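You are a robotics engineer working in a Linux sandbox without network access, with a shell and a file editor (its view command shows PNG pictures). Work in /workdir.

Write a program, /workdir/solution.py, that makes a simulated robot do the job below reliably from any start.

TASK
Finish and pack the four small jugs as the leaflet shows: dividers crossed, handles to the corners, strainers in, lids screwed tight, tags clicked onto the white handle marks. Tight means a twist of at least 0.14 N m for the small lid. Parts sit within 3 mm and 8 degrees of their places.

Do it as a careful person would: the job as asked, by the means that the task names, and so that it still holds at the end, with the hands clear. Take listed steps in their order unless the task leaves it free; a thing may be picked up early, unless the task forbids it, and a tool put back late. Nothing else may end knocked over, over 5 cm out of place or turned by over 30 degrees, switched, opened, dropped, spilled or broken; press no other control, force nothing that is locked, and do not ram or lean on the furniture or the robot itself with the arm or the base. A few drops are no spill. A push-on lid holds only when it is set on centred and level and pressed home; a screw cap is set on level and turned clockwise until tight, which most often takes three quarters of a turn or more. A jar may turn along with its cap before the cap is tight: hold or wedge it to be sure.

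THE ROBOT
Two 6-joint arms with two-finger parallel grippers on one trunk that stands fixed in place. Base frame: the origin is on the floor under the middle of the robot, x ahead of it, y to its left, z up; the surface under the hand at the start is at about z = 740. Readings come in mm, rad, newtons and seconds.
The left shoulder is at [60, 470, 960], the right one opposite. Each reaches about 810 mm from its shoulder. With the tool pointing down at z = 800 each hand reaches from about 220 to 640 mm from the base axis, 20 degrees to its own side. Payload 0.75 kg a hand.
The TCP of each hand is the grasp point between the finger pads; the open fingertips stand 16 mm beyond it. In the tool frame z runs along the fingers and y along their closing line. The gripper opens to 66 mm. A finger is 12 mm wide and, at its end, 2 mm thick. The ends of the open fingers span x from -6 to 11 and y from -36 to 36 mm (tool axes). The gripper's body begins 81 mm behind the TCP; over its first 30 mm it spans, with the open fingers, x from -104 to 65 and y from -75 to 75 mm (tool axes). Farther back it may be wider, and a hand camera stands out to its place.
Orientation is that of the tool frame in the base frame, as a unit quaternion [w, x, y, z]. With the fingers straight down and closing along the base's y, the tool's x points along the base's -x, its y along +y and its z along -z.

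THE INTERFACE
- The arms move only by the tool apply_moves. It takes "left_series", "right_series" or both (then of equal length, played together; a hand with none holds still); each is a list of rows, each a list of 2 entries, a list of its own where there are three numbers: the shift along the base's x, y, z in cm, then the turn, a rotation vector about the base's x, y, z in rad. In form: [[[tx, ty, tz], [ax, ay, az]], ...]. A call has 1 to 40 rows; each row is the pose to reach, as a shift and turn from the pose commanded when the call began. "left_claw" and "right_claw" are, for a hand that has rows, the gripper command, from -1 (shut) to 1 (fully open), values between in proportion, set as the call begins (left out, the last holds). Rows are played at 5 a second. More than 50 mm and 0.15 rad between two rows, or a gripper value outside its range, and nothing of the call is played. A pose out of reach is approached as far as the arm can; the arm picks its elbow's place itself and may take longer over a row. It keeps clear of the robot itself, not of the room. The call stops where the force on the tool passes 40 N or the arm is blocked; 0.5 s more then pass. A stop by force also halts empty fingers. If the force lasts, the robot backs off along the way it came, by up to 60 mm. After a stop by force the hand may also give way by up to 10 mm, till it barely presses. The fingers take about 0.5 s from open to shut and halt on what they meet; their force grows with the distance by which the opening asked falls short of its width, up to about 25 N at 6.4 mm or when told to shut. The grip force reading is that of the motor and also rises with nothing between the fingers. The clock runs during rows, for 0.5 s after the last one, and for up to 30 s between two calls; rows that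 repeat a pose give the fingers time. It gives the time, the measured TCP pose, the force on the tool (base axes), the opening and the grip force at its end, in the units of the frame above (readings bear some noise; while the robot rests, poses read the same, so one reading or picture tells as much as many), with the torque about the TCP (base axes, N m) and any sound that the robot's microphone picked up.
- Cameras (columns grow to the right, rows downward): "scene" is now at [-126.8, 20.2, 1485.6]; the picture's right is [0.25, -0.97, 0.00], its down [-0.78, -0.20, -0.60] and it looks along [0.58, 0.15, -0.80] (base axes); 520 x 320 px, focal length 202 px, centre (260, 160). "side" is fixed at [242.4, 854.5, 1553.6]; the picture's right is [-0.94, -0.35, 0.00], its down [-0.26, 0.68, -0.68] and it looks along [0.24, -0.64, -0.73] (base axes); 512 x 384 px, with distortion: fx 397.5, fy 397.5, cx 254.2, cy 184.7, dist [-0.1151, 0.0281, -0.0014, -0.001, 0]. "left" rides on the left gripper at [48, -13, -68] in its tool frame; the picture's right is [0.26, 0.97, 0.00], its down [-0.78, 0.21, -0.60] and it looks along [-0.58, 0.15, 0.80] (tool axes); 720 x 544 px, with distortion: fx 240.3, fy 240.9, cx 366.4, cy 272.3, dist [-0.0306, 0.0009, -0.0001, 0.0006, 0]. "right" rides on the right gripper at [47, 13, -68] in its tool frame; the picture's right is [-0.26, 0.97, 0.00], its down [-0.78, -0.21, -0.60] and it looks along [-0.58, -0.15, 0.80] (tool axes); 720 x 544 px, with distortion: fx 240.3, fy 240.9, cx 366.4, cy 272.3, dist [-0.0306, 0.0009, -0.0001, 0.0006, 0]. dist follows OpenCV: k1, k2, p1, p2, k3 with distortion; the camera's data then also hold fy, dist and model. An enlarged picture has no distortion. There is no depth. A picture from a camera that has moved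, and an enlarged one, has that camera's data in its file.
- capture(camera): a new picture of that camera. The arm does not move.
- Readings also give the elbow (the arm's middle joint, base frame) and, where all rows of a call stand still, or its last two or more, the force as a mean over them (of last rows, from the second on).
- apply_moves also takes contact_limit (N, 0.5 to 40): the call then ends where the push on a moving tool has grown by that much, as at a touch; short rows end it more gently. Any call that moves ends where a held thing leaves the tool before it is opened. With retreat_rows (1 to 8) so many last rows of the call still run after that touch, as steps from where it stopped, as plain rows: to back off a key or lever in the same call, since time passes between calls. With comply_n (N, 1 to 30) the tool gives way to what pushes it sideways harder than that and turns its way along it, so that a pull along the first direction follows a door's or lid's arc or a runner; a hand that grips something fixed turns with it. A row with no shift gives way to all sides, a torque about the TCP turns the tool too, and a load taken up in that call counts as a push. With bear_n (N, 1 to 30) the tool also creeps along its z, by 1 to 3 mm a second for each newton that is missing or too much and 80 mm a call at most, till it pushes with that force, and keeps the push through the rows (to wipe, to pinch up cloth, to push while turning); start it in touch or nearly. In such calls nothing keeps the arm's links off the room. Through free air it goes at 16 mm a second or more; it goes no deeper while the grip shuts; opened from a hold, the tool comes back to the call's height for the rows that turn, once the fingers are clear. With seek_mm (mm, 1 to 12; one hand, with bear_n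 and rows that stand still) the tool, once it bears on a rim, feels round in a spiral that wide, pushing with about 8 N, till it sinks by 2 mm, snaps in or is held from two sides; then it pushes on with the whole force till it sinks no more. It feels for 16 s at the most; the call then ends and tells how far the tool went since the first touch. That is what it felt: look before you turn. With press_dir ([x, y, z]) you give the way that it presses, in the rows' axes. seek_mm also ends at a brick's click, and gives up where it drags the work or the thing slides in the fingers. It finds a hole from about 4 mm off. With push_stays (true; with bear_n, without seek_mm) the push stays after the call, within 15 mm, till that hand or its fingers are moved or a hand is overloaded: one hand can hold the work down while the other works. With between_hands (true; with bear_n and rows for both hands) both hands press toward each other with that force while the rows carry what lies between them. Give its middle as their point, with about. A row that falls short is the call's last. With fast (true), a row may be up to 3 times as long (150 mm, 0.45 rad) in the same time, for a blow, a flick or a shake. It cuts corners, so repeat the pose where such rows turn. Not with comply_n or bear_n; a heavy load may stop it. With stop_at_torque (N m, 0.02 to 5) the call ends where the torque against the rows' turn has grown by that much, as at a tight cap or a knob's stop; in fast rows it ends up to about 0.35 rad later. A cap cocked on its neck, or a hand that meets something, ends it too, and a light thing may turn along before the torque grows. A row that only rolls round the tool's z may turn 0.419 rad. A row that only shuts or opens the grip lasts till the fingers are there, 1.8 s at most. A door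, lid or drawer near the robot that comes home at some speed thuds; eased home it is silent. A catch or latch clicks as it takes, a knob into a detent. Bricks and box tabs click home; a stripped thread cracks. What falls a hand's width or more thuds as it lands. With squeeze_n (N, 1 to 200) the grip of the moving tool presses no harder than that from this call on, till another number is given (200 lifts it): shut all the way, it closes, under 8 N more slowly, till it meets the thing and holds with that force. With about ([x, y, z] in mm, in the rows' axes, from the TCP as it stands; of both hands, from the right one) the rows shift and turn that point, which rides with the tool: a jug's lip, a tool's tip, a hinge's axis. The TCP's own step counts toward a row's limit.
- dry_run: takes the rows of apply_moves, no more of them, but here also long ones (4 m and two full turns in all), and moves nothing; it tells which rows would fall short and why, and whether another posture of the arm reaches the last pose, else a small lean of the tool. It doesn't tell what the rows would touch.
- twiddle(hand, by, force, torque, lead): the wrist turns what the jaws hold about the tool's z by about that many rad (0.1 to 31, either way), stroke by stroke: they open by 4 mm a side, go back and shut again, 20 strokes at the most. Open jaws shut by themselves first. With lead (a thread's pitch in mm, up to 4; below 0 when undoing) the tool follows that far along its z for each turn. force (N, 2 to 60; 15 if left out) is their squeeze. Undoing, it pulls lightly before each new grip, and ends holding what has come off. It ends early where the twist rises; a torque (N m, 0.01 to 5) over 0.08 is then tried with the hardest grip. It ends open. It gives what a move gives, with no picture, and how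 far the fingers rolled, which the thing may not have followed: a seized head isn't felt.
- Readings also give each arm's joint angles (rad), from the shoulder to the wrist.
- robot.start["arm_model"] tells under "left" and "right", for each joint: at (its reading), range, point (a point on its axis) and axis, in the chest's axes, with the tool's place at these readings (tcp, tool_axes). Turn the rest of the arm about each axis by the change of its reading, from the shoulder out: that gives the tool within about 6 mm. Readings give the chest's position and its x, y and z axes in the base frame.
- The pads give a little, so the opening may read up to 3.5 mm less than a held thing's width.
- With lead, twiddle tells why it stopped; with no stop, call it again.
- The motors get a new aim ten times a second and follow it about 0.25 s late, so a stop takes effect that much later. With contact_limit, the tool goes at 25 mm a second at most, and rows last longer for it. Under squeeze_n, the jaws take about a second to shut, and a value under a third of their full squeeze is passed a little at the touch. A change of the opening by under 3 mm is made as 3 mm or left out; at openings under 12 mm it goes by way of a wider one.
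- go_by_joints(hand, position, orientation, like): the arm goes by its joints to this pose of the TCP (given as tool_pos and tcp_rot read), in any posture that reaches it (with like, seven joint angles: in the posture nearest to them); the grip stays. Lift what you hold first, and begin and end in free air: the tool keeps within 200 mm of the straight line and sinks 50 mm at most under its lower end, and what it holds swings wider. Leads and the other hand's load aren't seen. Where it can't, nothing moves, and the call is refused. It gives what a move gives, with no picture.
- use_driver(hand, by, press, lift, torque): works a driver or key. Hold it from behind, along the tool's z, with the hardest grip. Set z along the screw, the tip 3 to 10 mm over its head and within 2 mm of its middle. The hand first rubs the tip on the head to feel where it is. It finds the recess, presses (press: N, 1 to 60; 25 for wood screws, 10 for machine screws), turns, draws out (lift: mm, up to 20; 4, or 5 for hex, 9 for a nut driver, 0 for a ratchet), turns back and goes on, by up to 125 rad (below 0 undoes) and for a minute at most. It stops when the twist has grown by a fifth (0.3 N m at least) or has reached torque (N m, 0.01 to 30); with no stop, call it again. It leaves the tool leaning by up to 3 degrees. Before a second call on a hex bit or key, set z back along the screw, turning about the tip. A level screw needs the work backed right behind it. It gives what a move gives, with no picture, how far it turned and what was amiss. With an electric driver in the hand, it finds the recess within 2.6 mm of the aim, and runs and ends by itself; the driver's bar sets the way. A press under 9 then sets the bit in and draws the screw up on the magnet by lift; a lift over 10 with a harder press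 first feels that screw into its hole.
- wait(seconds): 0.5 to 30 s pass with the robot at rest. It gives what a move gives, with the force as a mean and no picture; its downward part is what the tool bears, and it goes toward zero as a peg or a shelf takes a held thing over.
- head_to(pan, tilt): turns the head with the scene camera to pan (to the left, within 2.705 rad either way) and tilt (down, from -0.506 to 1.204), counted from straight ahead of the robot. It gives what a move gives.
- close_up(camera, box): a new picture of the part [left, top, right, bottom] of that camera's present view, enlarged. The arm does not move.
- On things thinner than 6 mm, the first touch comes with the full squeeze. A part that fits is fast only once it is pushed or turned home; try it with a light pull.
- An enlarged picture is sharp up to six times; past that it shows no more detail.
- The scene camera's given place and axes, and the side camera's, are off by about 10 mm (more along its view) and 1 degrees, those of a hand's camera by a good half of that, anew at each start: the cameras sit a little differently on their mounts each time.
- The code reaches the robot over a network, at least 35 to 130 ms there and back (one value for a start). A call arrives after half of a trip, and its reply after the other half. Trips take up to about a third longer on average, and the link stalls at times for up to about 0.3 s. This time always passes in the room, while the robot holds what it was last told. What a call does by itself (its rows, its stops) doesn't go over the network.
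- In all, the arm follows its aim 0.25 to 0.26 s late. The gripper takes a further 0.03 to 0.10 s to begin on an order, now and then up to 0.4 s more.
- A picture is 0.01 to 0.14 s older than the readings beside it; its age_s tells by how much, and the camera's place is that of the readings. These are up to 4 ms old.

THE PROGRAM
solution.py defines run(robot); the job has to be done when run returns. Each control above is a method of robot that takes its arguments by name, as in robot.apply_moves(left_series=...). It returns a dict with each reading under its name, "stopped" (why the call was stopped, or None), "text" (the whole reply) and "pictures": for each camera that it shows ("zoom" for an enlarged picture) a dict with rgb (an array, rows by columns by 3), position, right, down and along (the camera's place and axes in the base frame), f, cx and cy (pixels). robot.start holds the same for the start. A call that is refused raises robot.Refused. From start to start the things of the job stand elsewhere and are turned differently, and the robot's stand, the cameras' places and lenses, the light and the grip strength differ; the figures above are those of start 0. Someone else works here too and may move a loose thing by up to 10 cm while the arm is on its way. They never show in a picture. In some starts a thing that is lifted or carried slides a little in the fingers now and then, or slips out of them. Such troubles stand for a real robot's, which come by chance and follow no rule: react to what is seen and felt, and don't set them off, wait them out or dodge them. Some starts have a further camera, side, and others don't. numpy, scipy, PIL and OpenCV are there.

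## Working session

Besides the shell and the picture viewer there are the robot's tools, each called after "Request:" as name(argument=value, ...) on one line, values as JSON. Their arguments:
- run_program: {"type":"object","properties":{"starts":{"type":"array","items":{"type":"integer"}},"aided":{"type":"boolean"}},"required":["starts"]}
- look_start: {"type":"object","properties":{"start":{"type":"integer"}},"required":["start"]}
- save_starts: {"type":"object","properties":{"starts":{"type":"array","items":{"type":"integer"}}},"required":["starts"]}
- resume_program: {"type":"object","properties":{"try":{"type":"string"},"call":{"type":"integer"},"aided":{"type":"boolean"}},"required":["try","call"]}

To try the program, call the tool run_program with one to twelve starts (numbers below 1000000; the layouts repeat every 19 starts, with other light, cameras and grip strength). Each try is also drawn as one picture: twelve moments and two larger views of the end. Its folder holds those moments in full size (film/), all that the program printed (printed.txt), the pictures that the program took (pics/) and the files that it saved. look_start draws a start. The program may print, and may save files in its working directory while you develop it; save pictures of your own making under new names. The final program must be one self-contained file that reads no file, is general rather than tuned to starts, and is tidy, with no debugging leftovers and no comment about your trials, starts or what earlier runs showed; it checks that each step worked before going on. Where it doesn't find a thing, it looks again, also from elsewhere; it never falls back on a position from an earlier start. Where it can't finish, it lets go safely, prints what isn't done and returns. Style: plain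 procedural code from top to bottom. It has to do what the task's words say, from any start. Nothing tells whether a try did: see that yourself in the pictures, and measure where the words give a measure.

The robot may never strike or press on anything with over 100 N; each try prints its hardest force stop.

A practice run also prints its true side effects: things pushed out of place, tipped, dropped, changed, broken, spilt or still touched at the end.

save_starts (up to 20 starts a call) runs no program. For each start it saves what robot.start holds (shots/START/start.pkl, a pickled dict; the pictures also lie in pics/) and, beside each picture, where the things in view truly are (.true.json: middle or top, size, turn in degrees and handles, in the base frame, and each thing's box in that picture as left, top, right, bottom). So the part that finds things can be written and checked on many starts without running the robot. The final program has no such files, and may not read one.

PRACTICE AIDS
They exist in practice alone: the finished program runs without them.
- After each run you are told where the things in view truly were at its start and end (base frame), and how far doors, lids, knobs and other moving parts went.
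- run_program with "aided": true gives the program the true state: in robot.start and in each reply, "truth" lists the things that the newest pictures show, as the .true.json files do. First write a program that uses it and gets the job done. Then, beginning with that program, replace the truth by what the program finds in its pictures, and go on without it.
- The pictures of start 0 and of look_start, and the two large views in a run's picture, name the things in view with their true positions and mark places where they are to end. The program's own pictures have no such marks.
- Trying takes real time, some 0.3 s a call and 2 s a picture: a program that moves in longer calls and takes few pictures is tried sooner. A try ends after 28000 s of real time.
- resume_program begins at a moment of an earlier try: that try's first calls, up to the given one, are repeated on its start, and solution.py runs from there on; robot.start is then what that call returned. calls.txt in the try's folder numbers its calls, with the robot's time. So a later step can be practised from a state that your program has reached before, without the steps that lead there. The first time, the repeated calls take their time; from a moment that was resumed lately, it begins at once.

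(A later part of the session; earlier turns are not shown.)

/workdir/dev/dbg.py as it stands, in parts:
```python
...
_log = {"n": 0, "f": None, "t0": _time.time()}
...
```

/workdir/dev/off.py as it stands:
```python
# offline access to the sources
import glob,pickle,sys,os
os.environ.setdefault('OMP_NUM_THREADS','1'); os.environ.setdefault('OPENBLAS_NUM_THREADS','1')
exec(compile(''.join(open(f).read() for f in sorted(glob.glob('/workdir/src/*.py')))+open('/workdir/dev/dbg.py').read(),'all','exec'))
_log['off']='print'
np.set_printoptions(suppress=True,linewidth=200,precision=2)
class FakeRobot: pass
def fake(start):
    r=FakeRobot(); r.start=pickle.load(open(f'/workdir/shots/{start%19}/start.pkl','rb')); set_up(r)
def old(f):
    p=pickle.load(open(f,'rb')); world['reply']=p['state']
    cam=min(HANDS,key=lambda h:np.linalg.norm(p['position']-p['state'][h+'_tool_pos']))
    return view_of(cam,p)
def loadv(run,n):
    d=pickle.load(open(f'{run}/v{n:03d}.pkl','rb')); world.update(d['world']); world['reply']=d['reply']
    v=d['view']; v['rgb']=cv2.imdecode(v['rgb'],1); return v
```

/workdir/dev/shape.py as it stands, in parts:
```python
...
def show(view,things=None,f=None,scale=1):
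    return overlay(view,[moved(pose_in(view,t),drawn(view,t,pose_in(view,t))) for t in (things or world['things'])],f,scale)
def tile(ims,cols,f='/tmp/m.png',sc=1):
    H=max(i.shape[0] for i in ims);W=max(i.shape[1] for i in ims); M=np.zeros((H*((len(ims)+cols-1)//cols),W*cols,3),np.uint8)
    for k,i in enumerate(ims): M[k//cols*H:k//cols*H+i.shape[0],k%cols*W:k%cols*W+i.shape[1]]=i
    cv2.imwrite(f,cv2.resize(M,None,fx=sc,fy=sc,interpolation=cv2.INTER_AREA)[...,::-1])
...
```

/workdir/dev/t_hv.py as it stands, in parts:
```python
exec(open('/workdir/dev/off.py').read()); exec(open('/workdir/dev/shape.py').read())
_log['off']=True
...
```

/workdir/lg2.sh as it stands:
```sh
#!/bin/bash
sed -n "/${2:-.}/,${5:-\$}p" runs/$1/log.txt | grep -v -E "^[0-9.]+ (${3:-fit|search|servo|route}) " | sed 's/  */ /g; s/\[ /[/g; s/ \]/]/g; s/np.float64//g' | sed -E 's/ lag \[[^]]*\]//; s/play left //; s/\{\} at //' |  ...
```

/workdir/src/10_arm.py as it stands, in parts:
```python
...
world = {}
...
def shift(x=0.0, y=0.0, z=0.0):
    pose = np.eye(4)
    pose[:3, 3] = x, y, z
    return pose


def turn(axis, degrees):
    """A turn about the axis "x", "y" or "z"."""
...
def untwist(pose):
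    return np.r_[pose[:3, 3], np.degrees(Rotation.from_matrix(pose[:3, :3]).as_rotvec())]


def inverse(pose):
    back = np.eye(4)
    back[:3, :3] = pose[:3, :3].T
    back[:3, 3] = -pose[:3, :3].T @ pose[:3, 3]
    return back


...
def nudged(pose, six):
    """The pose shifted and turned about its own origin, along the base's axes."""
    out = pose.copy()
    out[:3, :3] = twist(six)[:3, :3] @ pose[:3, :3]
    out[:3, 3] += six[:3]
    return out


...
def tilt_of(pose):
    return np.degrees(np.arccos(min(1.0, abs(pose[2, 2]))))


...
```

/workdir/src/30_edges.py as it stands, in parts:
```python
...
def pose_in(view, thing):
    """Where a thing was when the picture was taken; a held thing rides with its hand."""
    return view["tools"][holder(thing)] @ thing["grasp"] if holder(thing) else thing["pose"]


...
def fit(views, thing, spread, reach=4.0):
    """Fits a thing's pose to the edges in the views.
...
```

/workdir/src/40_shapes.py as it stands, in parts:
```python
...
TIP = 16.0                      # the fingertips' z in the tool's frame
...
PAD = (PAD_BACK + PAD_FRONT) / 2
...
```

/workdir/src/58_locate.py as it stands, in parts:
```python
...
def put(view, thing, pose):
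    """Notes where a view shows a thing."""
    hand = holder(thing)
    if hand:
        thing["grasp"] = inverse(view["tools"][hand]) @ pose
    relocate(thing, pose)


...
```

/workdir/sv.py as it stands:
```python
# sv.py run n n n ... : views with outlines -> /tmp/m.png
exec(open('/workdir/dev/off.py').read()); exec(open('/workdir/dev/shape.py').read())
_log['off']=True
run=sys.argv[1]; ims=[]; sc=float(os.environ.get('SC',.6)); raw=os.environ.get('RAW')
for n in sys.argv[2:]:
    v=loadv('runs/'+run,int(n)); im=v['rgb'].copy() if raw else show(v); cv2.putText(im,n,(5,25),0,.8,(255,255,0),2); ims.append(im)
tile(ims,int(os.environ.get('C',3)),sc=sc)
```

Request:
run_program(starts=[41,42,44,48,49,50,51,53], aided=true)

```text
start 41: the program ran to its end; ended at 1803 s after 1254 calls; force stops 0; side effects: none; picture: runs/061_start41/film.png
truly, at the start (base frame, mm): display carton middle [460.0, 210.0, 790.0], turned -90.0 degrees; card divider middle [529.0, -101.0, 785.0], turned -90.0 degrees; card divider middle [613.0, -116.0, 785.0], turned -88.0 degrees; small jug middle [370.0, 423.0, 826.0], turned 26.0 degrees; tea strainer middle [396.0, 16.0, 767.0], turned -94.0 degrees; small jug middle [367.0, 585.0, 826.0], turned 28.0 degrees; tea strainer middle [397.0, -68.0, 767.0], turned -90.0 degrees; small jug middle [589.0, 409.0, 826.0], turned -14.0 degrees; tea strainer middle [407.0, -137.0, 767.0], turned -91.0 degrees; small jug middle [594.0, 576.0, 826.0], turned -26.0 degrees; tea strainer middle [401.0, -197.0, 767.0], turned -91.0 degrees; small lid middle [311.0, 36.0, 756.0], turned 38.0 degrees; clip tag middle [460.0, -14.0, 780.0], turned -90.0 degrees; small lid middle [311.0, -52.0, 756.0], turned 32.0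 degrees; clip tag middle [460.0, -68.0, 780.0], turned -90.0 degrees; small lid middle [312.0, -141.0, 756.0], turned 43.0 degrees
truly, at the end (base frame, mm): display carton middle [455.0, 217.0, 790.0], turned -90.0 degrees; card divider middle [455.0, 216.0, 789.0], turned -90.0 degrees; card divider middle [456.0, 217.0, 789.0], turned 0.0 degrees; small jug middle [522.0, 150.0, 830.0], turned 135.0 degrees; tea strainer middle [508.0, 166.0, 876.0], turned -136.0 degrees; small jug middle [524.0, 284.0, 830.0], turned -138.0 degrees; tea strainer middle [509.0, 270.0, 876.0], turned 40.0 degrees; small jug middle [387.0, 150.0, 830.0], turned 41.0 degrees; tea strainer middle [401.0, 164.0, 876.0], turned -60.0 degrees; small jug middle [386.0, 285.0, 830.0], turned -45.0 degrees; tea strainer middle [401.0, 271.0, 876.0], turned -77.0 degrees; small lid middle [514.0, 276.0, 920.0], turned -138.0 degrees; clip tag middle [363.0, 130.0, 889.0], turned 40.0 degrees; small lid middle [513.0, 159.0, 920.0], turned 135.0 degrees; clip tag middle [364.0, 308.0, 889.0], turned -45.0 degrees; small lid middle [397.0, 159.0, 920.0], turned 41.0 degrees
Trouble: the left arm was stopped: it fell short
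done 1799

start 42: the program ran to its end; ended at 1764 s after 1207 calls; force stops 0; side effects: none; picture: runs/061_start42/film.png
truly, at the start (base frame, mm): display carton middle [473.0, 220.0, 790.0], turned -90.0 degrees; card divider middle [525.0, -91.0, 785.0], turned -91.0 degrees; card divider middle [607.0, -93.0, 785.0], turned -94.0 degrees; small jug middle [338.0, 416.0, 826.0], turned -10.0 degrees; tea strainer middle [397.0, 20.0, 767.0], turned -90.0 degrees; small jug middle [336.0, 530.0, 826.0], turned 1.0 degrees; tea strainer middle [397.0, -55.0, 767.0], turned -86.0 degrees; small jug middle [528.0, 442.0, 826.0], turned -18.0 degrees; tea strainer middle [397.0, -141.0, 767.0], turned -95.0 degrees; small jug middle [554.0, 622.0, 826.0], turned 24.0 degrees; tea strainer middle [404.0, -220.0, 767.0], turned -76.0 degrees; small lid middle [311.0, 36.0, 756.0], turned 38.0 degrees; clip tag middle [460.0, -14.0, 780.0], turned -90.0 degrees; small lid middle [311.0, -52.0, 756.0], turned 32.0 degrees; clip tag middle [460.0, -68.0, 780.0], turned -90.0 degrees; small lid middle [312.0, -141.0, 756.0], turned 43.0 degrees
truly, at the end (base frame, mm): display carton middle [462.0, 230.0, 790.0], turned -91.0 degrees; card divider middle [461.0, 229.0, 789.0], turned -91.0 degrees; card divider middle [462.0, 230.0, 789.0], turned -1.0 degrees; small jug middle [395.0, 299.0, 830.0], turned -46.0 degrees; tea strainer middle [516.0, 177.0, 876.0], turned -166.0 degrees; small jug middle [529.0, 297.0, 830.0], turned -134.0 degrees; tea strainer middle [514.0, 284.0, 876.0], turned -130.0 degrees; small jug middle [529.0, 162.0, 830.0], turned 133.0 degrees; tea strainer middle [407.0, 177.0, 876.0], turned -21.0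 degrees; small jug middle [392.0, 162.0, 830.0], turned 45.0 degrees; tea strainer middle [408.0, 284.0, 876.0], turned -91.0 degrees; small lid middle [520.0, 288.0, 920.0], turned -134.0 degrees; clip tag middle [370.0, 140.0, 889.0], turned 44.0 degrees; small lid middle [520.0, 171.0, 920.0], turned 134.0 degrees; clip tag middle [373.0, 322.0, 889.0], turned -47.0 degrees; small lid middle [402.0, 172.0, 920.0], turned 45.0 degrees
done 1759

start 44: the program ran to its end; ended at 1721 s after 1168 calls; force stops 0; side effects: none; picture: runs/061_start44/film.png
truly, at the start (base frame, mm): display carton middle [460.0, 210.0, 790.0], turned -90.0 degrees; card divider middle [519.0, -78.0, 785.0], turned -93.0 degrees; card divider middle [608.0, -102.0, 785.0], turned -86.0 degrees; small jug middle [354.0, 442.0, 826.0], turned -6.0 degrees; tea strainer middle [403.0, 16.0, 767.0], turned -90.0 degrees; small jug middle [352.0, 592.0, 826.0], turned 36.0 degrees; tea strainer middle [397.0, -57.0, 767.0], turned -90.0 degrees; small jug middle [548.0, 437.0, 826.0], turned 29.0 degrees; tea strainer middle [406.0, -129.0, 767.0], turned -66.0 degrees; small jug middle [599.0, 605.0, 826.0], turned 5.0 degrees; tea strainer middle [401.0, -216.0, 767.0], turned -104.0 degrees; small lid middle [311.0, 36.0, 756.0], turned 38.0 degrees; clip tag middle [460.0, -14.0, 780.0], turned -90.0 degrees; small lid middle [311.0, -52.0, 756.0], turned 32.0 degrees; clip tag middle [460.0, -68.0, 780.0], turned -90.0 degrees; small lid middle [312.0, -141.0, 756.0], turned 43.0 degrees
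truly, at the end (base frame, mm): display carton middle [456.0, 218.0, 790.0], turned -90.0 degrees; card divider middle [456.0, 218.0, 789.0], turned -91.0 degrees; card divider middle [456.0, 219.0, 789.0], turned 0.0 degrees; small jug middle [387.0, 151.0, 830.0], turned 43.0 degrees; tea strainer middle [510.0, 163.0, 876.0], turned -136.0 degrees; small jug middle [526.0, 284.0, 830.0], turned -136.0 degrees; tea strainer middle [511.0, 270.0, 876.0], turned -136.0 degrees; small jug middle [524.0, 149.0, 830.0], turned 134.0 degrees; tea strainer middle [402.0, 165.0, 876.0], turned 38.0 degrees; small jug middle [389.0, 286.0, 830.0], turned -46.0 degrees; tea strainer middle [402.0, 271.0, 876.0], turned -90.0 degrees; small lid middle [516.0, 275.0, 920.0], turned -136.0 degrees; clip tag middle [367.0, 308.0, 889.0], turned -46.0 degrees; small lid middle [515.0, 158.0, 920.0], turned 134.0 degrees; clip tag middle [364.0, 129.0, 889.0], turned 42.0 degrees; small lid middle [396.0, 160.0, 920.0], turned 44.0 degrees
done 1716

start 48: the program ran to its end; ended at 807 s after 490 calls; force stops 2, the hardest at 40 N; side effects: fin lid is still touched; picture: runs/061_start48/film.png
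truly, at the start (base frame, mm): 
truly, at the end (base frame, mm): display carton middle [457.0, 235.0, 790.0], turned -85.0 degrees; card divider middle [456.0, 236.0, 789.0], turned -86.0 degrees; card divider middle [456.0, 236.0, 789.0], turned 5.0 degrees; small jug middle [395.0, 162.0, 830.0], turned 50.0 degrees; tea strainer middle [514.0, 184.0, 876.0], turned -110.0 degrees; small jug middle [519.0, 309.0, 830.0], turned -130.0 degrees; tea strainer middle [506.0, 292.0, 876.0], turned -174.0 degrees; small jug middle [530.0, 172.0, 830.0], turned 140.0 degrees; tea strainer middle [407.0, 177.0, 876.0], turned -123.0 degrees; small jug middle [383.0, 297.0, 830.0], turned -40.0 degrees; tea strainer middle [398.0, 284.0, 876.0], turned 102.0 degrees; small lid middle [515.0, 178.0, 924.0], turned 95.0 degrees; clip tag middle [460.0, -14.0, 780.0], turned -90.0 degrees; small lid middle [509.0, 191.0, 980.0], turned 133.0 degrees; clip tag middle [460.0, -68.0, 780.0], turned -90.0 degrees; small lid middle [312.0, -141.0, 756.0], turned 43.0 degrees
Trouble: the left arm was stopped: stopped in row 37 (left hand): the held thing left the tool; the commanded pose is now the measured one
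Trouble: a lid is not to be found
Trouble: the left arm was stopped: stopped in row 5 (left hand): the force on the tool passed its limit at 40 N (the readings are from after the stop); the commanded pose is now the measured one
STOPPED at 13 lid 1 three tries have failed
Trouble: the left arm was stopped: it fell short
Trouble: the left hand presses on something
Trouble: the left arm was stopped: stopped in row 3 (left hand): the force on the tool passed its limit at 40 N (the readings are from after the stop); the commanded pose is now the measured one

start 49: the program ran to its end; ended at 1614 s after 1149 calls; force stops 0; side effects: none; picture: runs/061_start49/film.png
truly, at the start (base frame, mm): 
truly, at the end (base frame, mm): display carton middle [440.0, 253.0, 790.0], turned -90.0 degrees; card divider middle [441.0, 253.0, 789.0], turned -90.0 degrees; card divider middle [441.0, 254.0, 789.0], turned 0.0 degrees; small jug middle [372.0, 185.0, 830.0], turned 45.0 degrees; tea strainer middle [494.0, 200.0, 876.0], turned 163.0 degrees; small jug middle [508.0, 321.0, 830.0], turned -135.0 degrees; tea strainer middle [494.0, 306.0, 876.0], turned -132.0 degrees; small jug middle [373.0, 322.0, 830.0], turned -46.0 degrees; tea strainer middle [387.0, 200.0, 876.0], turned 174.0 degrees; small jug middle [508.0, 186.0, 830.0], turned 135.0 degrees; tea strainer middle [387.0, 306.0, 876.0], turned -22.0 degrees; small lid middle [499.0, 195.0, 920.0], turned 135.0 degrees; clip tag middle [351.0, 345.0, 889.0], turned -46.0 degrees; small lid middle [499.0, 312.0, 920.0], turned -134.0 degrees; clip tag middle [531.0, 343.0, 889.0], turned -136.0 degrees; small lid middle [382.0, 195.0, 920.0], turned 45.0 degrees
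done 1610

start 50: the program ran to its end; ended at 198 s after 99 calls; force stops 0; side effects: none; picture: runs/061_start50/film.png
truly, at the start (base frame, mm): 
truly, at the end (base frame, mm): 
Trouble: the divider is not in the hand
Trouble: the divider is not in the hand
Trouble: the divider is not in the hand
STOPPED at 2 divider three tries have failed
Trouble: the right arm was stopped: stopped in row 5 (right hand): the held thing left the tool; the commanded pose is now the measured one

start 51: the program ran to its end; ended at 1743 s after 1178 calls; force stops 0; side effects: none; picture: runs/061_start51/film.png
truly, at the start (base frame, mm): 
truly, at the end (base frame, mm): display carton middle [449.0, 214.0, 790.0], turned -89.0 degrees; card divider middle [450.0, 215.0, 789.0], turned -90.0 degrees; card divider middle [449.0, 216.0, 789.0], turned 0.0 degrees; small jug middle [380.0, 280.0, 830.0], turned -45.0 degrees; tea strainer middle [502.0, 161.0, 876.0], turned -127.0 degrees; small jug middle [518.0, 146.0, 830.0], turned 135.0 degrees; tea strainer middle [502.0, 268.0, 876.0], turned -134.0 degrees; small jug middle [381.0, 146.0, 830.0], turned 47.0 degrees; tea strainer middle [395.0, 162.0, 876.0], turned -74.0 degrees; small jug middle [516.0, 281.0, 830.0], turned -139.0 degrees; tea strainer middle [395.0, 267.0, 876.0], turned 45.0 degrees; small lid middle [507.0, 272.0, 920.0], turned -139.0 degrees; clip tag middle [540.0, 302.0, 889.0], turned -138.0 degrees; small lid middle [508.0, 156.0, 920.0], turned 135.0 degrees; clip tag middle [359.0, 122.0, 889.0], turned 46.0 degrees; small lid middle [390.0, 155.0, 920.0], turned 46.0 degrees
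done 1738

start 53: the program ran to its end; ended at 1767 s after 1195 calls; force stops 0; side effects: none; picture: runs/061_start53/film.png
truly, at the start (base frame, mm): display carton middle [460.0, 210.0, 790.0], turned -90.0 degrees; card divider middle [520.0, -98.0, 785.0], turned -91.0 degrees; card divider middle [597.0, -102.0, 785.0], turned -89.0 degrees; small jug middle [351.0, 426.0, 826.0], turned -8.0 degrees; tea strainer middle [404.0, 22.0, 767.0], turned -98.0 degrees; small jug middle [367.0, 608.0, 826.0], turned 15.0 degrees; tea strainer middle [403.0, -64.0, 767.0], turned -95.0 degrees; small jug middle [618.0, 423.0, 826.0], turned -18.0 degrees; tea strainer middle [397.0, -134.0, 767.0], turned -90.0 degrees; small jug middle [571.0, 616.0, 826.0], turned -32.0 degrees; tea strainer middle [405.0, -207.0, 767.0], turned -100.0 degrees; small lid middle [311.0, 36.0, 756.0], turned 38.0 degrees; clip tag middle [460.0, -14.0, 780.0], turned -90.0 degrees; small lid middle [311.0, -52.0, 756.0], turned 32.0 degrees; clip tag middle [460.0, -68.0, 780.0], turned -90.0 degrees; small lid middle [312.0, -141.0, 756.0], turned 43.0 degrees
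truly, at the end (base frame, mm): display carton middle [454.0, 217.0, 790.0], turned -90.0 degrees; card divider middle [454.0, 218.0, 789.0], turned -90.0 degrees; card divider middle [455.0, 219.0, 789.0], turned -2.0 degrees; small jug middle [386.0, 148.0, 830.0], turned 46.0 degrees; tea strainer middle [507.0, 163.0, 876.0], turned -21.0 degrees; small jug middle [522.0, 285.0, 830.0], turned -136.0 degrees; tea strainer middle [508.0, 271.0, 876.0], turned -141.0 degrees; small jug middle [388.0, 286.0, 830.0], turned -49.0 degrees; tea strainer middle [399.0, 164.0, 876.0], turned -134.0 degrees; small jug middle [522.0, 149.0, 830.0], turned 136.0 degrees; tea strainer middle [401.0, 270.0, 876.0], turned -149.0 degrees; small lid middle [513.0, 275.0, 920.0], turned -136.0 degrees; clip tag middle [545.0, 307.0, 889.0], turned -136.0 degrees; small lid middle [512.0, 158.0, 920.0], turned 136.0 degrees; clip tag middle [364.0, 126.0, 889.0], turned 45.0 degrees; small lid middle [395.0, 158.0, 920.0], turned 46.0 degrees
done 1762
```

```bash
cd /workdir; ./lg2.sh 061_start48 'STEP 13' 'fit|search|servo|route' 190 | head -70; echo; ./lg2.sh 061_start50 'STEP 2' 'fit|search|servo|route|play' 170 | head -50
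```

```text
694.2 STEP 13 lid 1 real 642 cpu 98 MB 469
694.2 PLAN lid [318.11 36.63 739.43] 1.78
694.2 PICK left lid 1.78 [-0. 0. 33.4] lean 0.00 yaw 155.00
700.3 20 {'left_claw': 1.0} at [316.82 36.91 837.41] F [0.6, -1.2, 3.7] M [0.16, 0.05, -0.05] gap 65.90 0.00 
700.3 view 111 left
700.3 match lid [317.91 36.07 738.48] 37.31 0.01 by [-0.2 -0.56 -0.96 -0. 0.01 -0.14] found 0.89 0.85
702.3 4 [317.86 36.69 799.83] F [0.9, -1.5, 3.6] M [0.2, 0.03, 0.0] gap 65.90 0.10 
702.3 view 112 left
702.3 match lid [317.88 36.21 738.36] 37.27 0.01 by [-0.03 0.14 -0.12 0. 0. -0.04] found 0.85 0.85
703.9 3 [317.74 36.85 789.34] F [-0.2, 0.0, 3.4] M [0.17, 0.06, -0.01] gap 65.90 0.00 
705.3 3 [317.85 36.58 781.07] F [1.2, -2.7, 2.7] M [0.19, 0.09, 0.0] gap 65.90 0.10 
706.5 3 [317.75 36.65 769.58] F [1.7, -2.3, 2.1] M [0.19, 0.05, -0.04] gap 65.90 0.10 
706.5 AT lid [-0.13 0.44 -2.18 -0.07 -0.08 -0.07]
708.2 4 {'squeeze_n': 200, 'left_claw': (-1.0)} at [317.7 36.73 769.16] F [0.0, -0.5, 4.3] M [0.03, 0.0, -0.01] gap 57.40 32.60 
709.8 5 [316.83 35.65 799.61] F [0.8, -2.7, -5.3] M [0.0, -0.03, 0.0] gap 57.40 32.80 
719.5 37 [519.77 178.71 973.76] F [0.6, -0.7, 0.9] M [-0.03, 0.15, 0.03] gap 0.00 25.00 ['stopped in row 37 (left hand): the held thing left the tool; the commanded pose is now the measured 
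719.5 TROUBLE the left arm was stopped: stopped in row 37 (left hand): the held thing left the tool; the commanded pose is now the measured one
722.3 4 {'left_claw': (-0.2727272727272727)} at [519.75 178.86 973.58] F [0.3, -0.9, 0.6] M [-0.02, 0.1, 0.0] gap 23.90 0.20 
724.2 6 [516.76 180.64 1030.15] F [-14.3, 8.1, -5.1] M [-0.04, -0.19, -0.04] gap 23.90 0.10 
726.4 play right 2 [248.2 -436.41 1019.47] F [2.5, 1.0, 1.2] M [-0.05, 0.01, -0.03] gap 55.50 0.20 
726.4 view 113 left
726.4 match lid [519.95 179.23 740.] 139.58 0.00 by [0. 0. 0. 0. 0. 0.] found 0.00 0.00
726.4 view 114 left
726.4 found lid (577 155 -89: 0.12) (403 119 0: 0.09) (495 169 120: 0.09) (497 49 0: 0.09) (603 291 100: 0.08)
733.3 25 [517.21 182.13 959.83] F [13.7, -8.0, 2.2] M [0.11, 0.15, -0.03] gap 23.90 0.00 
733.3 view 115 left
733.3 match lid [519.95 179.23 740.] 139.58 0.00 by [0. 0. 0. 0. 0. 0.] found 0.00 0.00
733.3 view 116 left
733.3 found lid (672 244 -89: 0.12) (484 220 -150: 0.11) (556 80 149: 0.10) (592 60 -30: 0.10) (672 292 90: 0.10)
736.6 9 [520.74 178.98 959.25] F [-8.9, 6.3, -1.8] M [-0.04, -0.09, 0.01] gap 23.90 0.20 
736.6 view 117 left
736.6 found lid (665 13 90: 0.16) (667 55 90: 0.14) (547 117 -10: 0.09) (491 133 159: 0.09) (679 215 -109: 0.09)
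736.6 view 118 left
736.6 match lid [665.95 13.23 740.] 90.00 0.00 by [0. 0. 0. 0. 0. 0.] found 0.00 0.24
741.5 14 [520.1 179.92 958.51] F [-9.0, 5.1, -2.1] M [-0.13, -0.14, 0.02] gap 23.90 0.10 
741.5 view 119 left
741.5 found lid (626 -25 -70: 0.15) (698 236 69: 0.14) (696 168 139: 0.14) (326 30 10: 0.13) (586 8 109: 0.11)
741.5 view 120 left
741.5 match lid [626.95 -25.77 740.] -70.00 0.00 by [0. 0. 0. 0. 0. 0.] found 0.00 0.15
745.2 8 [520.72 177.8 958.22] F [13.4, -7.5, 1.5] M [0.05, 0.19, 0.03] gap 23.90 0.00 
745.2 view 121 left
745.2 found lid (697 239 69: 0.14) (561 77 149: 0.12) (599 55 -30: 0.12) (673 293 90: 0.09) (639 399 -89: 0.09)
748.6 11 [521.61 178.49 970.01] F [-10.6, 7.2, -2.7] M [-0.16, -0.12, -0.05] gap 23.90 0.00 
748.6 view 122 left
748.6 found lid (668 -5 -89: 0.16) (668 36 90: 0.15) (690 -45 149: 0.14) (756 12 -20: 0.11) (728 -63 -20: 0.10)
748.6 view 123 left
748.6 match lid [668.95 -5.77 740.] -90.00 0.00 by [0. 0. 0. 0. 0. 0.] found 0.00 0.26
748.6 TROUBLE a lid is not to be found
752.1 2 [522.04 178.1 970.27] F [-8.7, 6.5, -1.8] M [-0.11, -0.04, -0.05] gap 23.90 0.00 
754.3 play right 2 [246.73 -436.46 1018.47] F [2.8, 0.2, 1.0] M [-0.06, -0.07, 0.03] gap 55.50 0.00 
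754.3 PLAN lid [317.25 -51.32 739.18] 1.86
754.3 PICK left lid 1.86 [0. -0. 33.4] lean 0.00 yaw -0.00
760.7 25 {'left_claw': 1.0} at [331.87 -29.33 875.84] F [-7.1, 14.7, -1.1] M [-0.23, -0.03, 0.0] gap 65.90 0.10 
762.5 6 {'left_claw': 1.0} at [315.91 -50.53 837.] F [0.1, -2.5, 2.6] M [0.17, 0.04, 0.04] gap 65.90 0.00 
762.5 view 124 left
762.5 match lid [317.04 -51.64 738.34] 31.43 0.01 by [-0.21 -0.32 -0.84 0.01 -0. 0.22] found 0.91 0.91
764.4 4 [317.39 -49.48 800.53] F [1.3, -4.1, 1.3] M [0.21, -0.01, 0.0] gap 65.90 0.00 
764.4 view 125 left
764.4 match lid [317.33 -51.7 738.05] 31.45 0.00 by [0.29 -0.05 -0.29 0. -0. 0.03] found 0.83 0.84
766.4 3 [317.05 -52.45 787.17] F [-0.6, 0.8, 0.7] M [0.13, -0.02, -0.01] gap 65.90 0.10 
767.7 3 [318.04 -50.92 780.53] F [1.8, -2.1, 3.3] M [0.12, 0.14, -0.02] gap 65.90 0.10 
768.9 3 [316.33 -50.34 770.31] F [-1.4, 2.7, 2.2] M [0.11, -0.01, -0.02] gap 65.90 0.00 
768.9 AT lid [-1. 1.36 -1.14 0. 0.14 -0.26]
770.5 4 {'squeeze_n': 200, 'left_claw': (-1.0)} at [316.54 -50.84 769.84] F [3.5, -7.7, 6.3] M [0.18, 0.09, 0.01] gap 57.80 32.90 
772.2 5 [317.3 -52.55 800.28] F [0.7, -1.4, -5.2] M [-0.19, -0.02, 0.01] gap 57.80 32.80 
781.1 38 [522.2 178.28 968.52] F [15.8, -8.9, 5.4] M [0.03, 0.1, -0.01] gap 57.80 32.90 
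781.1 view 126 left
781.1 hold lid pose [521.71 177.29 936.76] 139.13 tilt 2.11 found 0.74
781.1 view 127 left
781.1 match jug [516.56 179.45 743.6] 139.30 0.05 by [-0.86 -0.05 0.09 0.04 -0.01 -0.42] found 0.65 0.65

112.5 STEP 2 divider real 266 cpu 63 MB 469
112.5 PICK right divider 3.27 [101.42 0. 86.] lean 0.00 yaw 180.00
116.8 view 21 right
116.8 match divider [527.26 -120.09 740.14] -92.66 0.03 by [0.46 0.37 0.06 -0.01 0.03 -0.27] found 0.97 0.97
118.4 view 22 right
118.4 match divider [526.97 -119.72 739.99] -92.41 0.02 by [-0.29 0.38 -0.15 0.01 0.02 0.25] found 0.90 0.90
123.4 AT divider [-1.53 0.59 -0.19 -0. -0.18 -0.38]
130.9 view 23 right
130.9 hold divider pose [340.43 34.83 871.75] -92.64 tilt 2.57 found 0.65
130.9 PICK left divider 1.67 [-53.42 0. 86.] lean 0.00 yaw -0.00
139.2 view 24 left
139.2 match divider [341.18 34.74 874.15] -92.75 2.52 by [0. 0. 0. 0. 0. 0.] found 0.00 0.29
139.2 TROUBLE the divider is not in the hand
145.3 view 25 right
145.3 hold divider pose [342.55 -0.32 857.63] -89.94 tilt 13.47 found 0.68
145.3 PICK left divider 1.67 [-53.42 0. 86.] lean 0.00 yaw -0.00
148.3 view 26 left
148.3 match divider [340.05 -7.7 853.22] -89.82 14.43 by [-2.22 -7.1 -4.51 -0.89 1.25 -0.24] found 0.50 0.43
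150.2 view 27 left
150.2 match divider [339.89 -7.78 853.29] -89.82 14.41 by [0. 0. 0. 0. 0. 0.] found 0.00 0.34
150.2 TROUBLE the divider is not in the hand
165.6 view 28 right
165.6 hold divider pose [336.26 21.16 882.38] -91.37 tilt 0.67 found 0.89
165.6 PICK left divider 1.67 [-53.42 0. 86.] lean 0.00 yaw -0.00
167.7 view 29 left
167.7 match divider [334.72 20.15 881.76] -91.66 0.89 by [-1.46 -0.95 -0.64 -0.05 1.05 -0.3] found 0.55 0.56
169.7 view 30 left
169.7 match divider [334.91 20.36 881.7] -91.66 0.89 by [0. 0. 0. 0. 0. 0.] found 0.00 0.35
169.7 TROUBLE the divider is not in the hand
169.7 STOPPED Traceback (most recent call last):
 File "solution.py", line 2353, in run
 attempt(*step); world['step']=k+1; checkpoint('s%02d'%(k+1))
 ~~~~~~~^^^^^^^
 File "solution.py", line 2207, in attempt
 raise Trouble("three tries have failed")
<run_path>.Trouble: three tries have failed

177.9 view 31 right
177.9 hold divider pose [527.93 -93.3 823.78] -84.82 tilt 25.86 found 0.45
197.5 END real 319 cpu 72 MB 469
```

View /workdir/runs/061_start48/film.png

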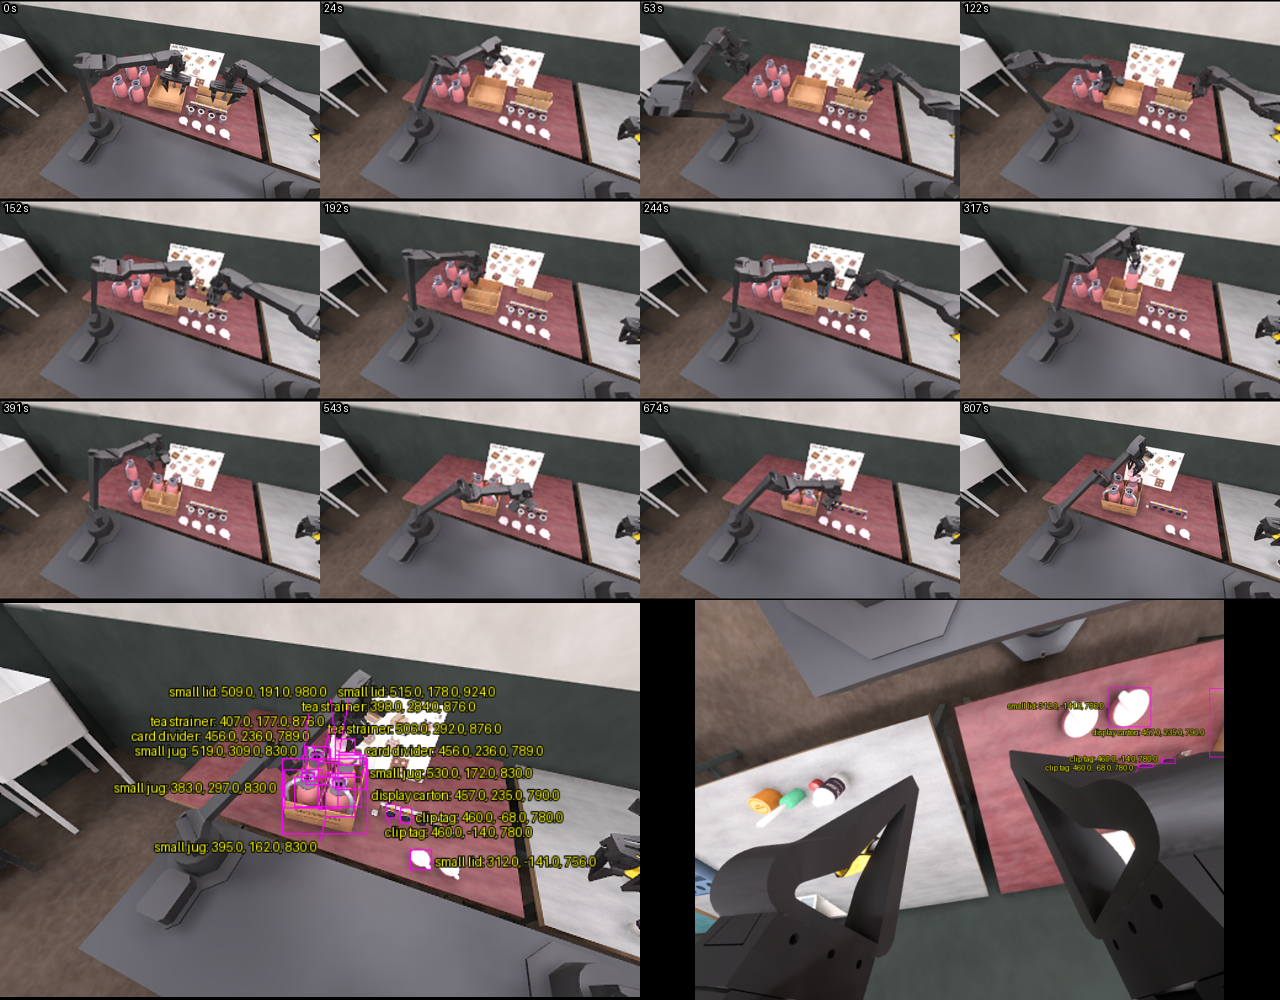

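```bash
cd /workdir && SC=0.62 C=3 python sv.py 061_start50 23 24 25 26 27 28 29 30 31; cat src/70_dividers.py; awk '$1>123 && $1<200' runs/061_start50/log.txt | grep -E "play" | sed 's/  */ /g; s/\[ /[/g; s/ \]/]/g; s/{} at//; s/ lag \[[^]]*\]//' | cut -c1-150
```

```text
# ---------------------------------------------------------------- dividers

def divider_cells(divider):
    first = -90 if divider["kind"] == "divider" else 0
    return [standing(0, 0, FLOOR, first + flip) for flip in (0, 180)]


def fetch_divider(divider):
    """The right hand takes a divider by one end and passes it to the left one, which holds it near its middle."""
    meetings = [standing(340, 30, 885, yaw) for yaw in (90, -90)]

    def by_near_end(grasp):
        pads = carry(grasp, (PAD, 0, 4))
        return 0 if abs(pads[0]) > 90 and carry(divider["pose"], pads)[1] < divider["pose"][1, 3] else np.inf

    def left_plan():
        places = [the_carton()["pose"] @ cell for cell in divider_cells(divider)]
        return best_grasp("left", divider, divider["pose"], places, 110)

    if not holder(divider):
        pick("right", divider, lambda: best_grasp("right", divider, divider["pose"], meetings, 0, by_near_end))
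        lift("right")
    hover("right", lambda: min(meetings, key=lambda pose: holding("right", pose)[1, 3]))
    place = pick("left", divider, left_plan)
    divider["cell"] = min(divider_cells(divider), key=lambda cell: np.abs(the_carton()["pose"] @ cell - place).sum())
    let_go("right", 24, 45)
    rest("right")


def watch_carton():
    """The right hand's camera looks at the carton from the side, where it sees the face of the cross divider."""
    x, y = the_carton()["pose"][:2, 3]
    travel("right", clear_above("right", pointing((x - 40, y - 290, 960), 80, 25, 80)), 66)


def insert_divider(divider):
    """One lower corner goes in first and pushes its wall a little toward the left arm; then the other one follows."""
    rim = WALL_TOP - FLOOR
    end = np.sign(carry(inverse(place_of(divider)), world["left"]["shoulder"])[0])
    corner = shift(end * CARD_LENGTH)

    def posed(along, height, tilt):
        return place_of(divider) @ shift(end * along, 0, height) @ corner @ turn("y", end * tilt) @ inverse(corner)

    def past_wall():
        return (inverse(posed(0, rim - 10, 5)) @ divider["pose"] @ corner)[0, 3] - end * (INNER - 1)

    def slide_down():
        for _ in range(3):
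            left = lower("left", holding("left", posed(0, 0, 0)), foot, 14, 6)
            check_hold("left")
            height = (divider["pose"] - place_of(divider))[2, 3]
            trace("LEFT", float(left), between(place_of(divider), divider["pose"]))  # DBG
            if max(left, height) < 8 and tilt_of(divider["pose"]) < 4:
                return True
            settle("left", holding("left", posed(0, height + 3, 0)), 1.5, foot, 3)
        return False

    for _ in range(3):
        hover("left", lambda: posed(-8, rim + 25, 5), the_carton())
        foot = divider["grasp"][:3, 3]
        settle("left", holding("left", posed(-8, rim + 10, 5)), 1.2, foot)
        if lower("left", holding("left", posed(-8, rim - 10, 5)), foot) < 5:
            settle("left", holding("left", posed(7, rim - 10, 5)), 1.5, foot, 3)
            trace("PAST", float(past_wall()))  # DBG
            relocate(the_carton(), shift(*past_wall() * place_of(divider)[:3, 0]) @ the_carton()["pose"])
            if not spot("left", the_carton(), 14):
                raise Trouble("the carton is not to be seen")
            trace("PAST", float(past_wall()))  # DBG
            divider["grasp"] = divider["grasp"] @ shift(-past_wall())
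            settle("left", holding("left", posed(1, rim - 10, 5)), 1.0, foot, 3)
            servo("left", holding("left", posed(1, rim - 12, 2.5)), foot)
            servo("left", holding("left", posed(1, rim - 14, 0)), foot)
            look("left")  # DBG
            if slide_down():
                release_in_carton(divider)
                return
        go("left", above("left", tool("left"), rim + 25 - (divider["pose"] - place_of(divider))[2, 3]), 10)
    raise Trouble("a divider does not go down into the carton")


def put_divider(divider):
    if divider["on"] is None:
        if holder(divider) != "left":
            fetch_divider(divider)
        if divider["kind"] == "cross divider":
            watch_carton()
        insert_divider(divider)
    rest("right")
    centre(divider, 2.4)
123.4 play right 3  [521.18 -220.46 825.8] F [0.4, 0.2, 3.0] M [-0.07, 0.21, 0.01] gap 21.80 0.00 
125.0 play right 4 {'squeeze_n': 200, 'right_claw': np.float64(-1.0)} at [521.09 -220.72 825.56] F [0.2, -1.1, 4.2] M [0.16, -0.01, 0.01] gap 1.80 33.
126.5 play right 5  [520.71 -220.36 853.45] F [1.1, 1.0, -5.5] M [0.1, -0.15, 0.0] gap 1.80 33.30 
130.9 play right 18  [338.79 -66.39 969.93] F [0.5, 2.2, -3.5] M [0.12, -0.17, 0.0] gap 1.80 33.00 
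137.9 play left 24 {'left_claw': -0.33333333333333337} at [348.71 115.68 1017.63] F [-5.4, 8.1, -3.8] M [-0.11, -0.09, 0.02] gap 20.20 0.10 
139.2 play left 4 {'left_claw': -0.33333333333333337} at [349.48 85.51 1030.06] F [-7.0, 9.0, -4.6] M [-0.15, -0.14, -0.02] gap 20.20 0.20 
141.9 play left 2  [349.58 85.23 1030.34] F [-5.8, 8.8, -3.4] M [-0.1, -0.11, -0.02] gap 20.20 0.00 
143.9 play right 2  [340. -68.13 974.93] F [-2.0, -1.9, -3.8] M [0.16, -0.11, -0.01] gap 1.80 33.30 
145.3 play right 3  [341.7 -73.77 979.35] F [6.9, 10.5, 1.0] M [-0.18, 0.16, -0.06] gap 1.80 33.40 
148.3 play left 5 {'left_claw': -0.33333333333333337} at [341.03 72.35 1005.64] F [7.3, -8.2, 2.6] M [0.12, 0.06, -0.01] gap 20.20 0.10 
150.2 play left 4  [340.57 66.09 963.18] F [0.9, -1.1, 3.3] M [0.17, 0.04, -0.05] gap 20.20 0.00 
154.1 play left 8  [341.71 65.62 1022.12] F [-0.8, 0.7, -4.4] M [-0.18, -0.06, 0.04] gap 20.20 0.00 
161.0 play right 26  [284.64 -155.21 1207.93] F [-5.0, -8.4, -10.0] M [0.16, -0.07, 0.04] gap 1.80 32.80 
165.6 play right 19  [333.13 -75. 988.31] F [-4.7, -6.2, -2.0] M [0.16, -0.09, -0.04] gap 1.80 33.00 
167.7 play left 5 {'left_claw': -0.33333333333333337} at [337.82 73.92 1042.78] F [-7.1, 10.0, -4.8] M [-0.17, -0.06, -0.02] gap 20.20 0.10 
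169.7 play left 4  [337.82 72.57 1006.68] F [6.3, -7.7, 2.9] M [0.21, 0.04, -0.03] gap 20.20 0.00 
174.5 play left 18  [259.89 516.2 1078.14] F [-0.5, -0.7, -3.9] M [0.11, -0.11, 0.05] gap 20.20 0.30 
177.9 play right 13  [525.99 -219.46 886.95] F [2.7, -1.3, 5.1] M [-0.02, 0.3, 0.12] gap 3.80 33.30 
180.9 play right 7  [517.95 -208.61 876.06] F [-5.6, -3.2, -1.2] M [0.03, -0.19, 0.02] gap 0.00 25.80 ['stopped in row 5 (right hand): the held thing 
181.9 play right 2  [520.5 -206.73 873.53] F [8.5, 5.3, 0.3] M [-0.14, 0.17, 0.04] gap 0.00 25.80 
182.9 play right 2  [521.53 -205.82 873.3] F [5.5, 2.8, 1.1] M [-0.17, 0.14, -0.01] gap 0.00 26.30 
183.8 play right 2  [521.75 -205.76 871.93] F [3.1, 2.9, 1.9] M [-0.17, 0.2, 0.0] gap 0.00 25.40 
185.0 play right 3  [517.58 -209.01 866.74] F [-3.3, -2.5, 1.5] M [0.08, -0.21, 0.0] gap 0.00 25.30 
186.2 play right 3  [518.26 -208.36 857.45] F [0.5, -0.2, 2.9] M [-0.16, 0.14, 0.02] gap 0.00 25.60 
187.4 play right 3  [517.43 -208.83 846.41] F [-2.2, -1.2, 2.4] M [-0.11, 0.04, 0.06] gap 0.00 25.30 
188.6 play right 3  [518.37 -208.33 838.88] F [1.5, 1.0, 2.9] M [-0.11, 0.2, 0.06] gap 0.00 25.90 
189.6 play right 2  [518.08 -209.09 836.47] F [2.3, 1.2, 2.7] M [0.0, 0.18, -0.09] gap 0.00 25.60 
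191.1 play right 4 {'right_claw': np.float64(-0.33333333333333337)} at [515.65 -210.33 833.07] F [-3.5, -1.2, 1.5] M [-0.09, 0.17, -0.04] gap 22.00 0.
193.5 play right 9  [517.21 -208.97 892.64] F [2.9, 1.0, -4.7] M [0.07, -0.22, 0.03] gap 22.00 0.10 
197.5 play right 16  [251.22 -436.95 1025.52] F [4.6, 0.2, 2.2] M [0.05, -0.16, -0.02] gap 22.00 0.10 
```

View /tmp/m.png

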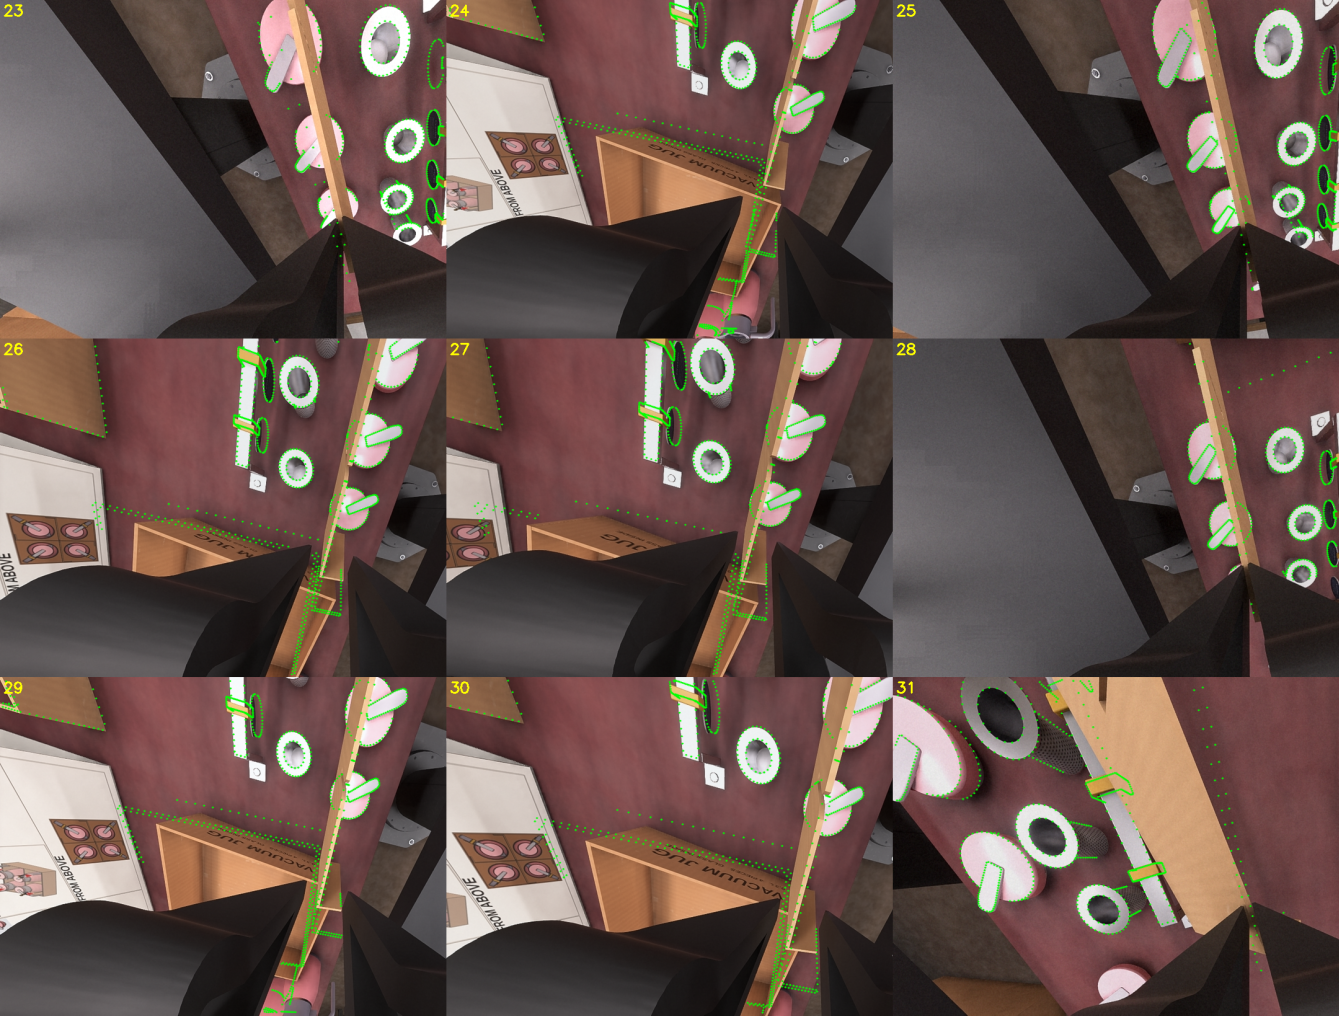

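```bash
cd /workdir && cat > /tmp/t1.py <<'E'
exec(open('/workdir/dev/off.py').read()); exec(open('/workdir/dev/shape.py').read())
_log['off']=True
ims=[]
for n in (24,26,29,30):
    v=loadv('runs/061_start50',n); d=world['right']['held']
    import pickle
    g0=pickle.load(open('runs/061_start50/v023.pkl','rb'))['world']['right']['held']['grasp']
    pads=shift(PAD,0,TIP-4); res=[]
    for swing in range(-60,61,4):
        d['grasp']=pads@turn('y',swing)@inverse(pads)@g0
        for _ in range(2):
            P=pose_in(v,d); nud,_,f=fit([v],d,(2,2,2,3,3,3),3.5); put(v,d,nudged(P,nud))
        res.append((f,swing,d['grasp'].copy()))
    res.sort(key=lambda r:-r[0]); print(n,[(round(r[0],2),r[1]) for r in res[:6]])
    d['grasp']=res[0][2]; d['pose']=pose_in(v,d); print(untwist(inverse(pads)@d['grasp']@inverse(g0)@pads), tilt_of(d['pose']))
    ims.append(show(v))
tile(ims,2,sc=.9)
E
python /tmp/t1.py; for r in runs/058_* runs/059_* runs/061_*; do echo $r $(awk '/PICK left (cross )?divider/&&!d{f=1} /AT /{f=0} /STEP 4/{d=1} f&&/match (cross )?divider/{printf "%s ", $(NF-1)} /hold (cross )?divider/&&!d{printf "h%s ", $NF} /STEP 3/{printf "| "}' $r/log.txt | cut -c1-150); done
```

```text
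24 [(np.float64(0.92), -36), (np.float64(0.88), -32), (np.float64(0.71), -28), (np.float64(0.62), -24), (np.float64(0.56), -44), (np.float64(0.55), -40)]
[ -3.07   0.81   3.17  -0.77 -31.44   0.33] 31.48887430477623
26 [(np.float64(0.93), -36), (np.float64(0.88), -32), (np.float64(0.57), -40), (np.float64(0.54), -44), (np.float64(0.43), -48), (np.float64(0.4), -52)]
[ -2.46   1.32   3.38  -0.71 -31.63   0.34] 31.660098078469215
29 [(np.float64(0.93), -36), (np.float64(0.93), -32), (np.float64(0.93), -28), (np.float64(0.6), -40), (np.float64(0.48), -44), (np.float64(0.46), -48)]
[ -1.8    1.39   3.67  -0.72 -31.83   0.28] 17.705976977338455
30 [(np.float64(0.96), -36), (np.float64(0.9), -32), (np.float64(0.57), -40), (np.float64(0.56), -28), (np.float64(0.35), -44), (np.float64(0.34), -60)]
[ -1.9    1.48   4.2   -0.63 -31.84   0.28] 17.686024891332632
runs/058_start29 h0.96 0.65 0.65 h0.68 h0.63 | h0.83 0.64 0.63 h0.51 h0.32 h0.32 h0.32 h0.32 h0.32 h0.32
runs/058_start30 h0.89 0.88 0.96 h0.91 h1.00 | h0.89 0.89 0.86 h0.81 h0.75
runs/058_start31 h0.93 0.95 0.95 h0.85 h0.90 | h0.87 0.90 0.81 h0.65 h0.87
runs/058_start32 h1.00 0.94 0.94 h0.89 h0.92 | h0.97 0.86 0.81 h0.79 h0.80
runs/058_start38 h1.00 0.92 0.91 h0.85 h0.81 | h0.93 0.89 0.88 h0.65 h0.96
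runs/058_start40 h0.86 0.64 0.65 h0.88 h0.95 | h0.94 0.80 0.82 h0.78 h0.99
runs/058_start46 h1.00 0.95 0.93 h0.94 h0.93 | h0.99 0.78 0.73 h0.77 h0.99
runs/058_start56 h0.95 0.95 0.91 h0.91 h0.89 | h0.94 0.84 0.85 h0.76 h0.89
runs/059_start29 h0.97 0.94 0.97 h0.93 h1.00 | h0.94 0.84 0.83 h0.79 h0.95
runs/059_start39 h0.87 0.94 0.94 h1.00 h1.00 | h0.97 0.81 0.78 h0.73 h0.91
runs/059_start43 h0.89 0.91 0.87 h0.91 h0.99 | h0.99 0.89 0.90 h0.76 h0.91
runs/059_start45 h0.94 0.94 0.95 h0.95 h0.94 0.95 0.96 h0.86 | h0.94 0.83 0.89 h0.93 h0.91
runs/059_start47 h0.97 0.96 0.95 h0.94 h0.94 | h0.91 0.88 0.87 h0.71 h0.88 0.89 0.93 h0.93 0.86 0.90 h1.00
runs/059_start52 h1.00 0.93 0.92 h0.93 h0.88 | h0.86 0.87 0.88 h0.69 h0.86
runs/059_start54 h1.00 0.95 0.94 h0.95 h0.90 | h0.94 0.79 0.80 h0.64 h0.92
runs/059_start55 h1.00 0.90 0.95 h0.85 h0.94 0.95 0.95 h0.91 | h0.94 0.86 0.88 h0.72 h0.98
runs/061_start41 h0.89 0.95 0.95 h0.94 h0.86 | h0.95 0.87 0.81 h0.59 h0.94
runs/061_start42 h0.95 0.93 0.96 h1.00 h1.00 | h0.99 0.82 0.80 h0.61 h0.88
runs/061_start44 h0.96 0.95 0.93 h0.84 h1.00 | h0.96 0.87 0.89 h0.74 h0.88
runs/061_start48 h1.00 0.93 0.93 h0.92 h0.89 | h1.00 0.83 0.86 h0.84 h0.88
runs/061_start49 h0.91 0.93 0.92 h0.85 h1.00 | h0.82 0.90 0.88 h0.84 h0.84
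runs/061_start50 h0.65 0.00 h0.68 0.50 0.00 h0.89 0.55 0.00 h0.45
runs/061_start51 h1.00 0.92 0.97 h0.98 h0.96 | h1.00 0.92 0.85 h0.81 h0.99
runs/061_start53 h1.00 0.87 0.86 h0.91 h0.92 | h0.97 0.90 0.87 h0.75 h0.92
```

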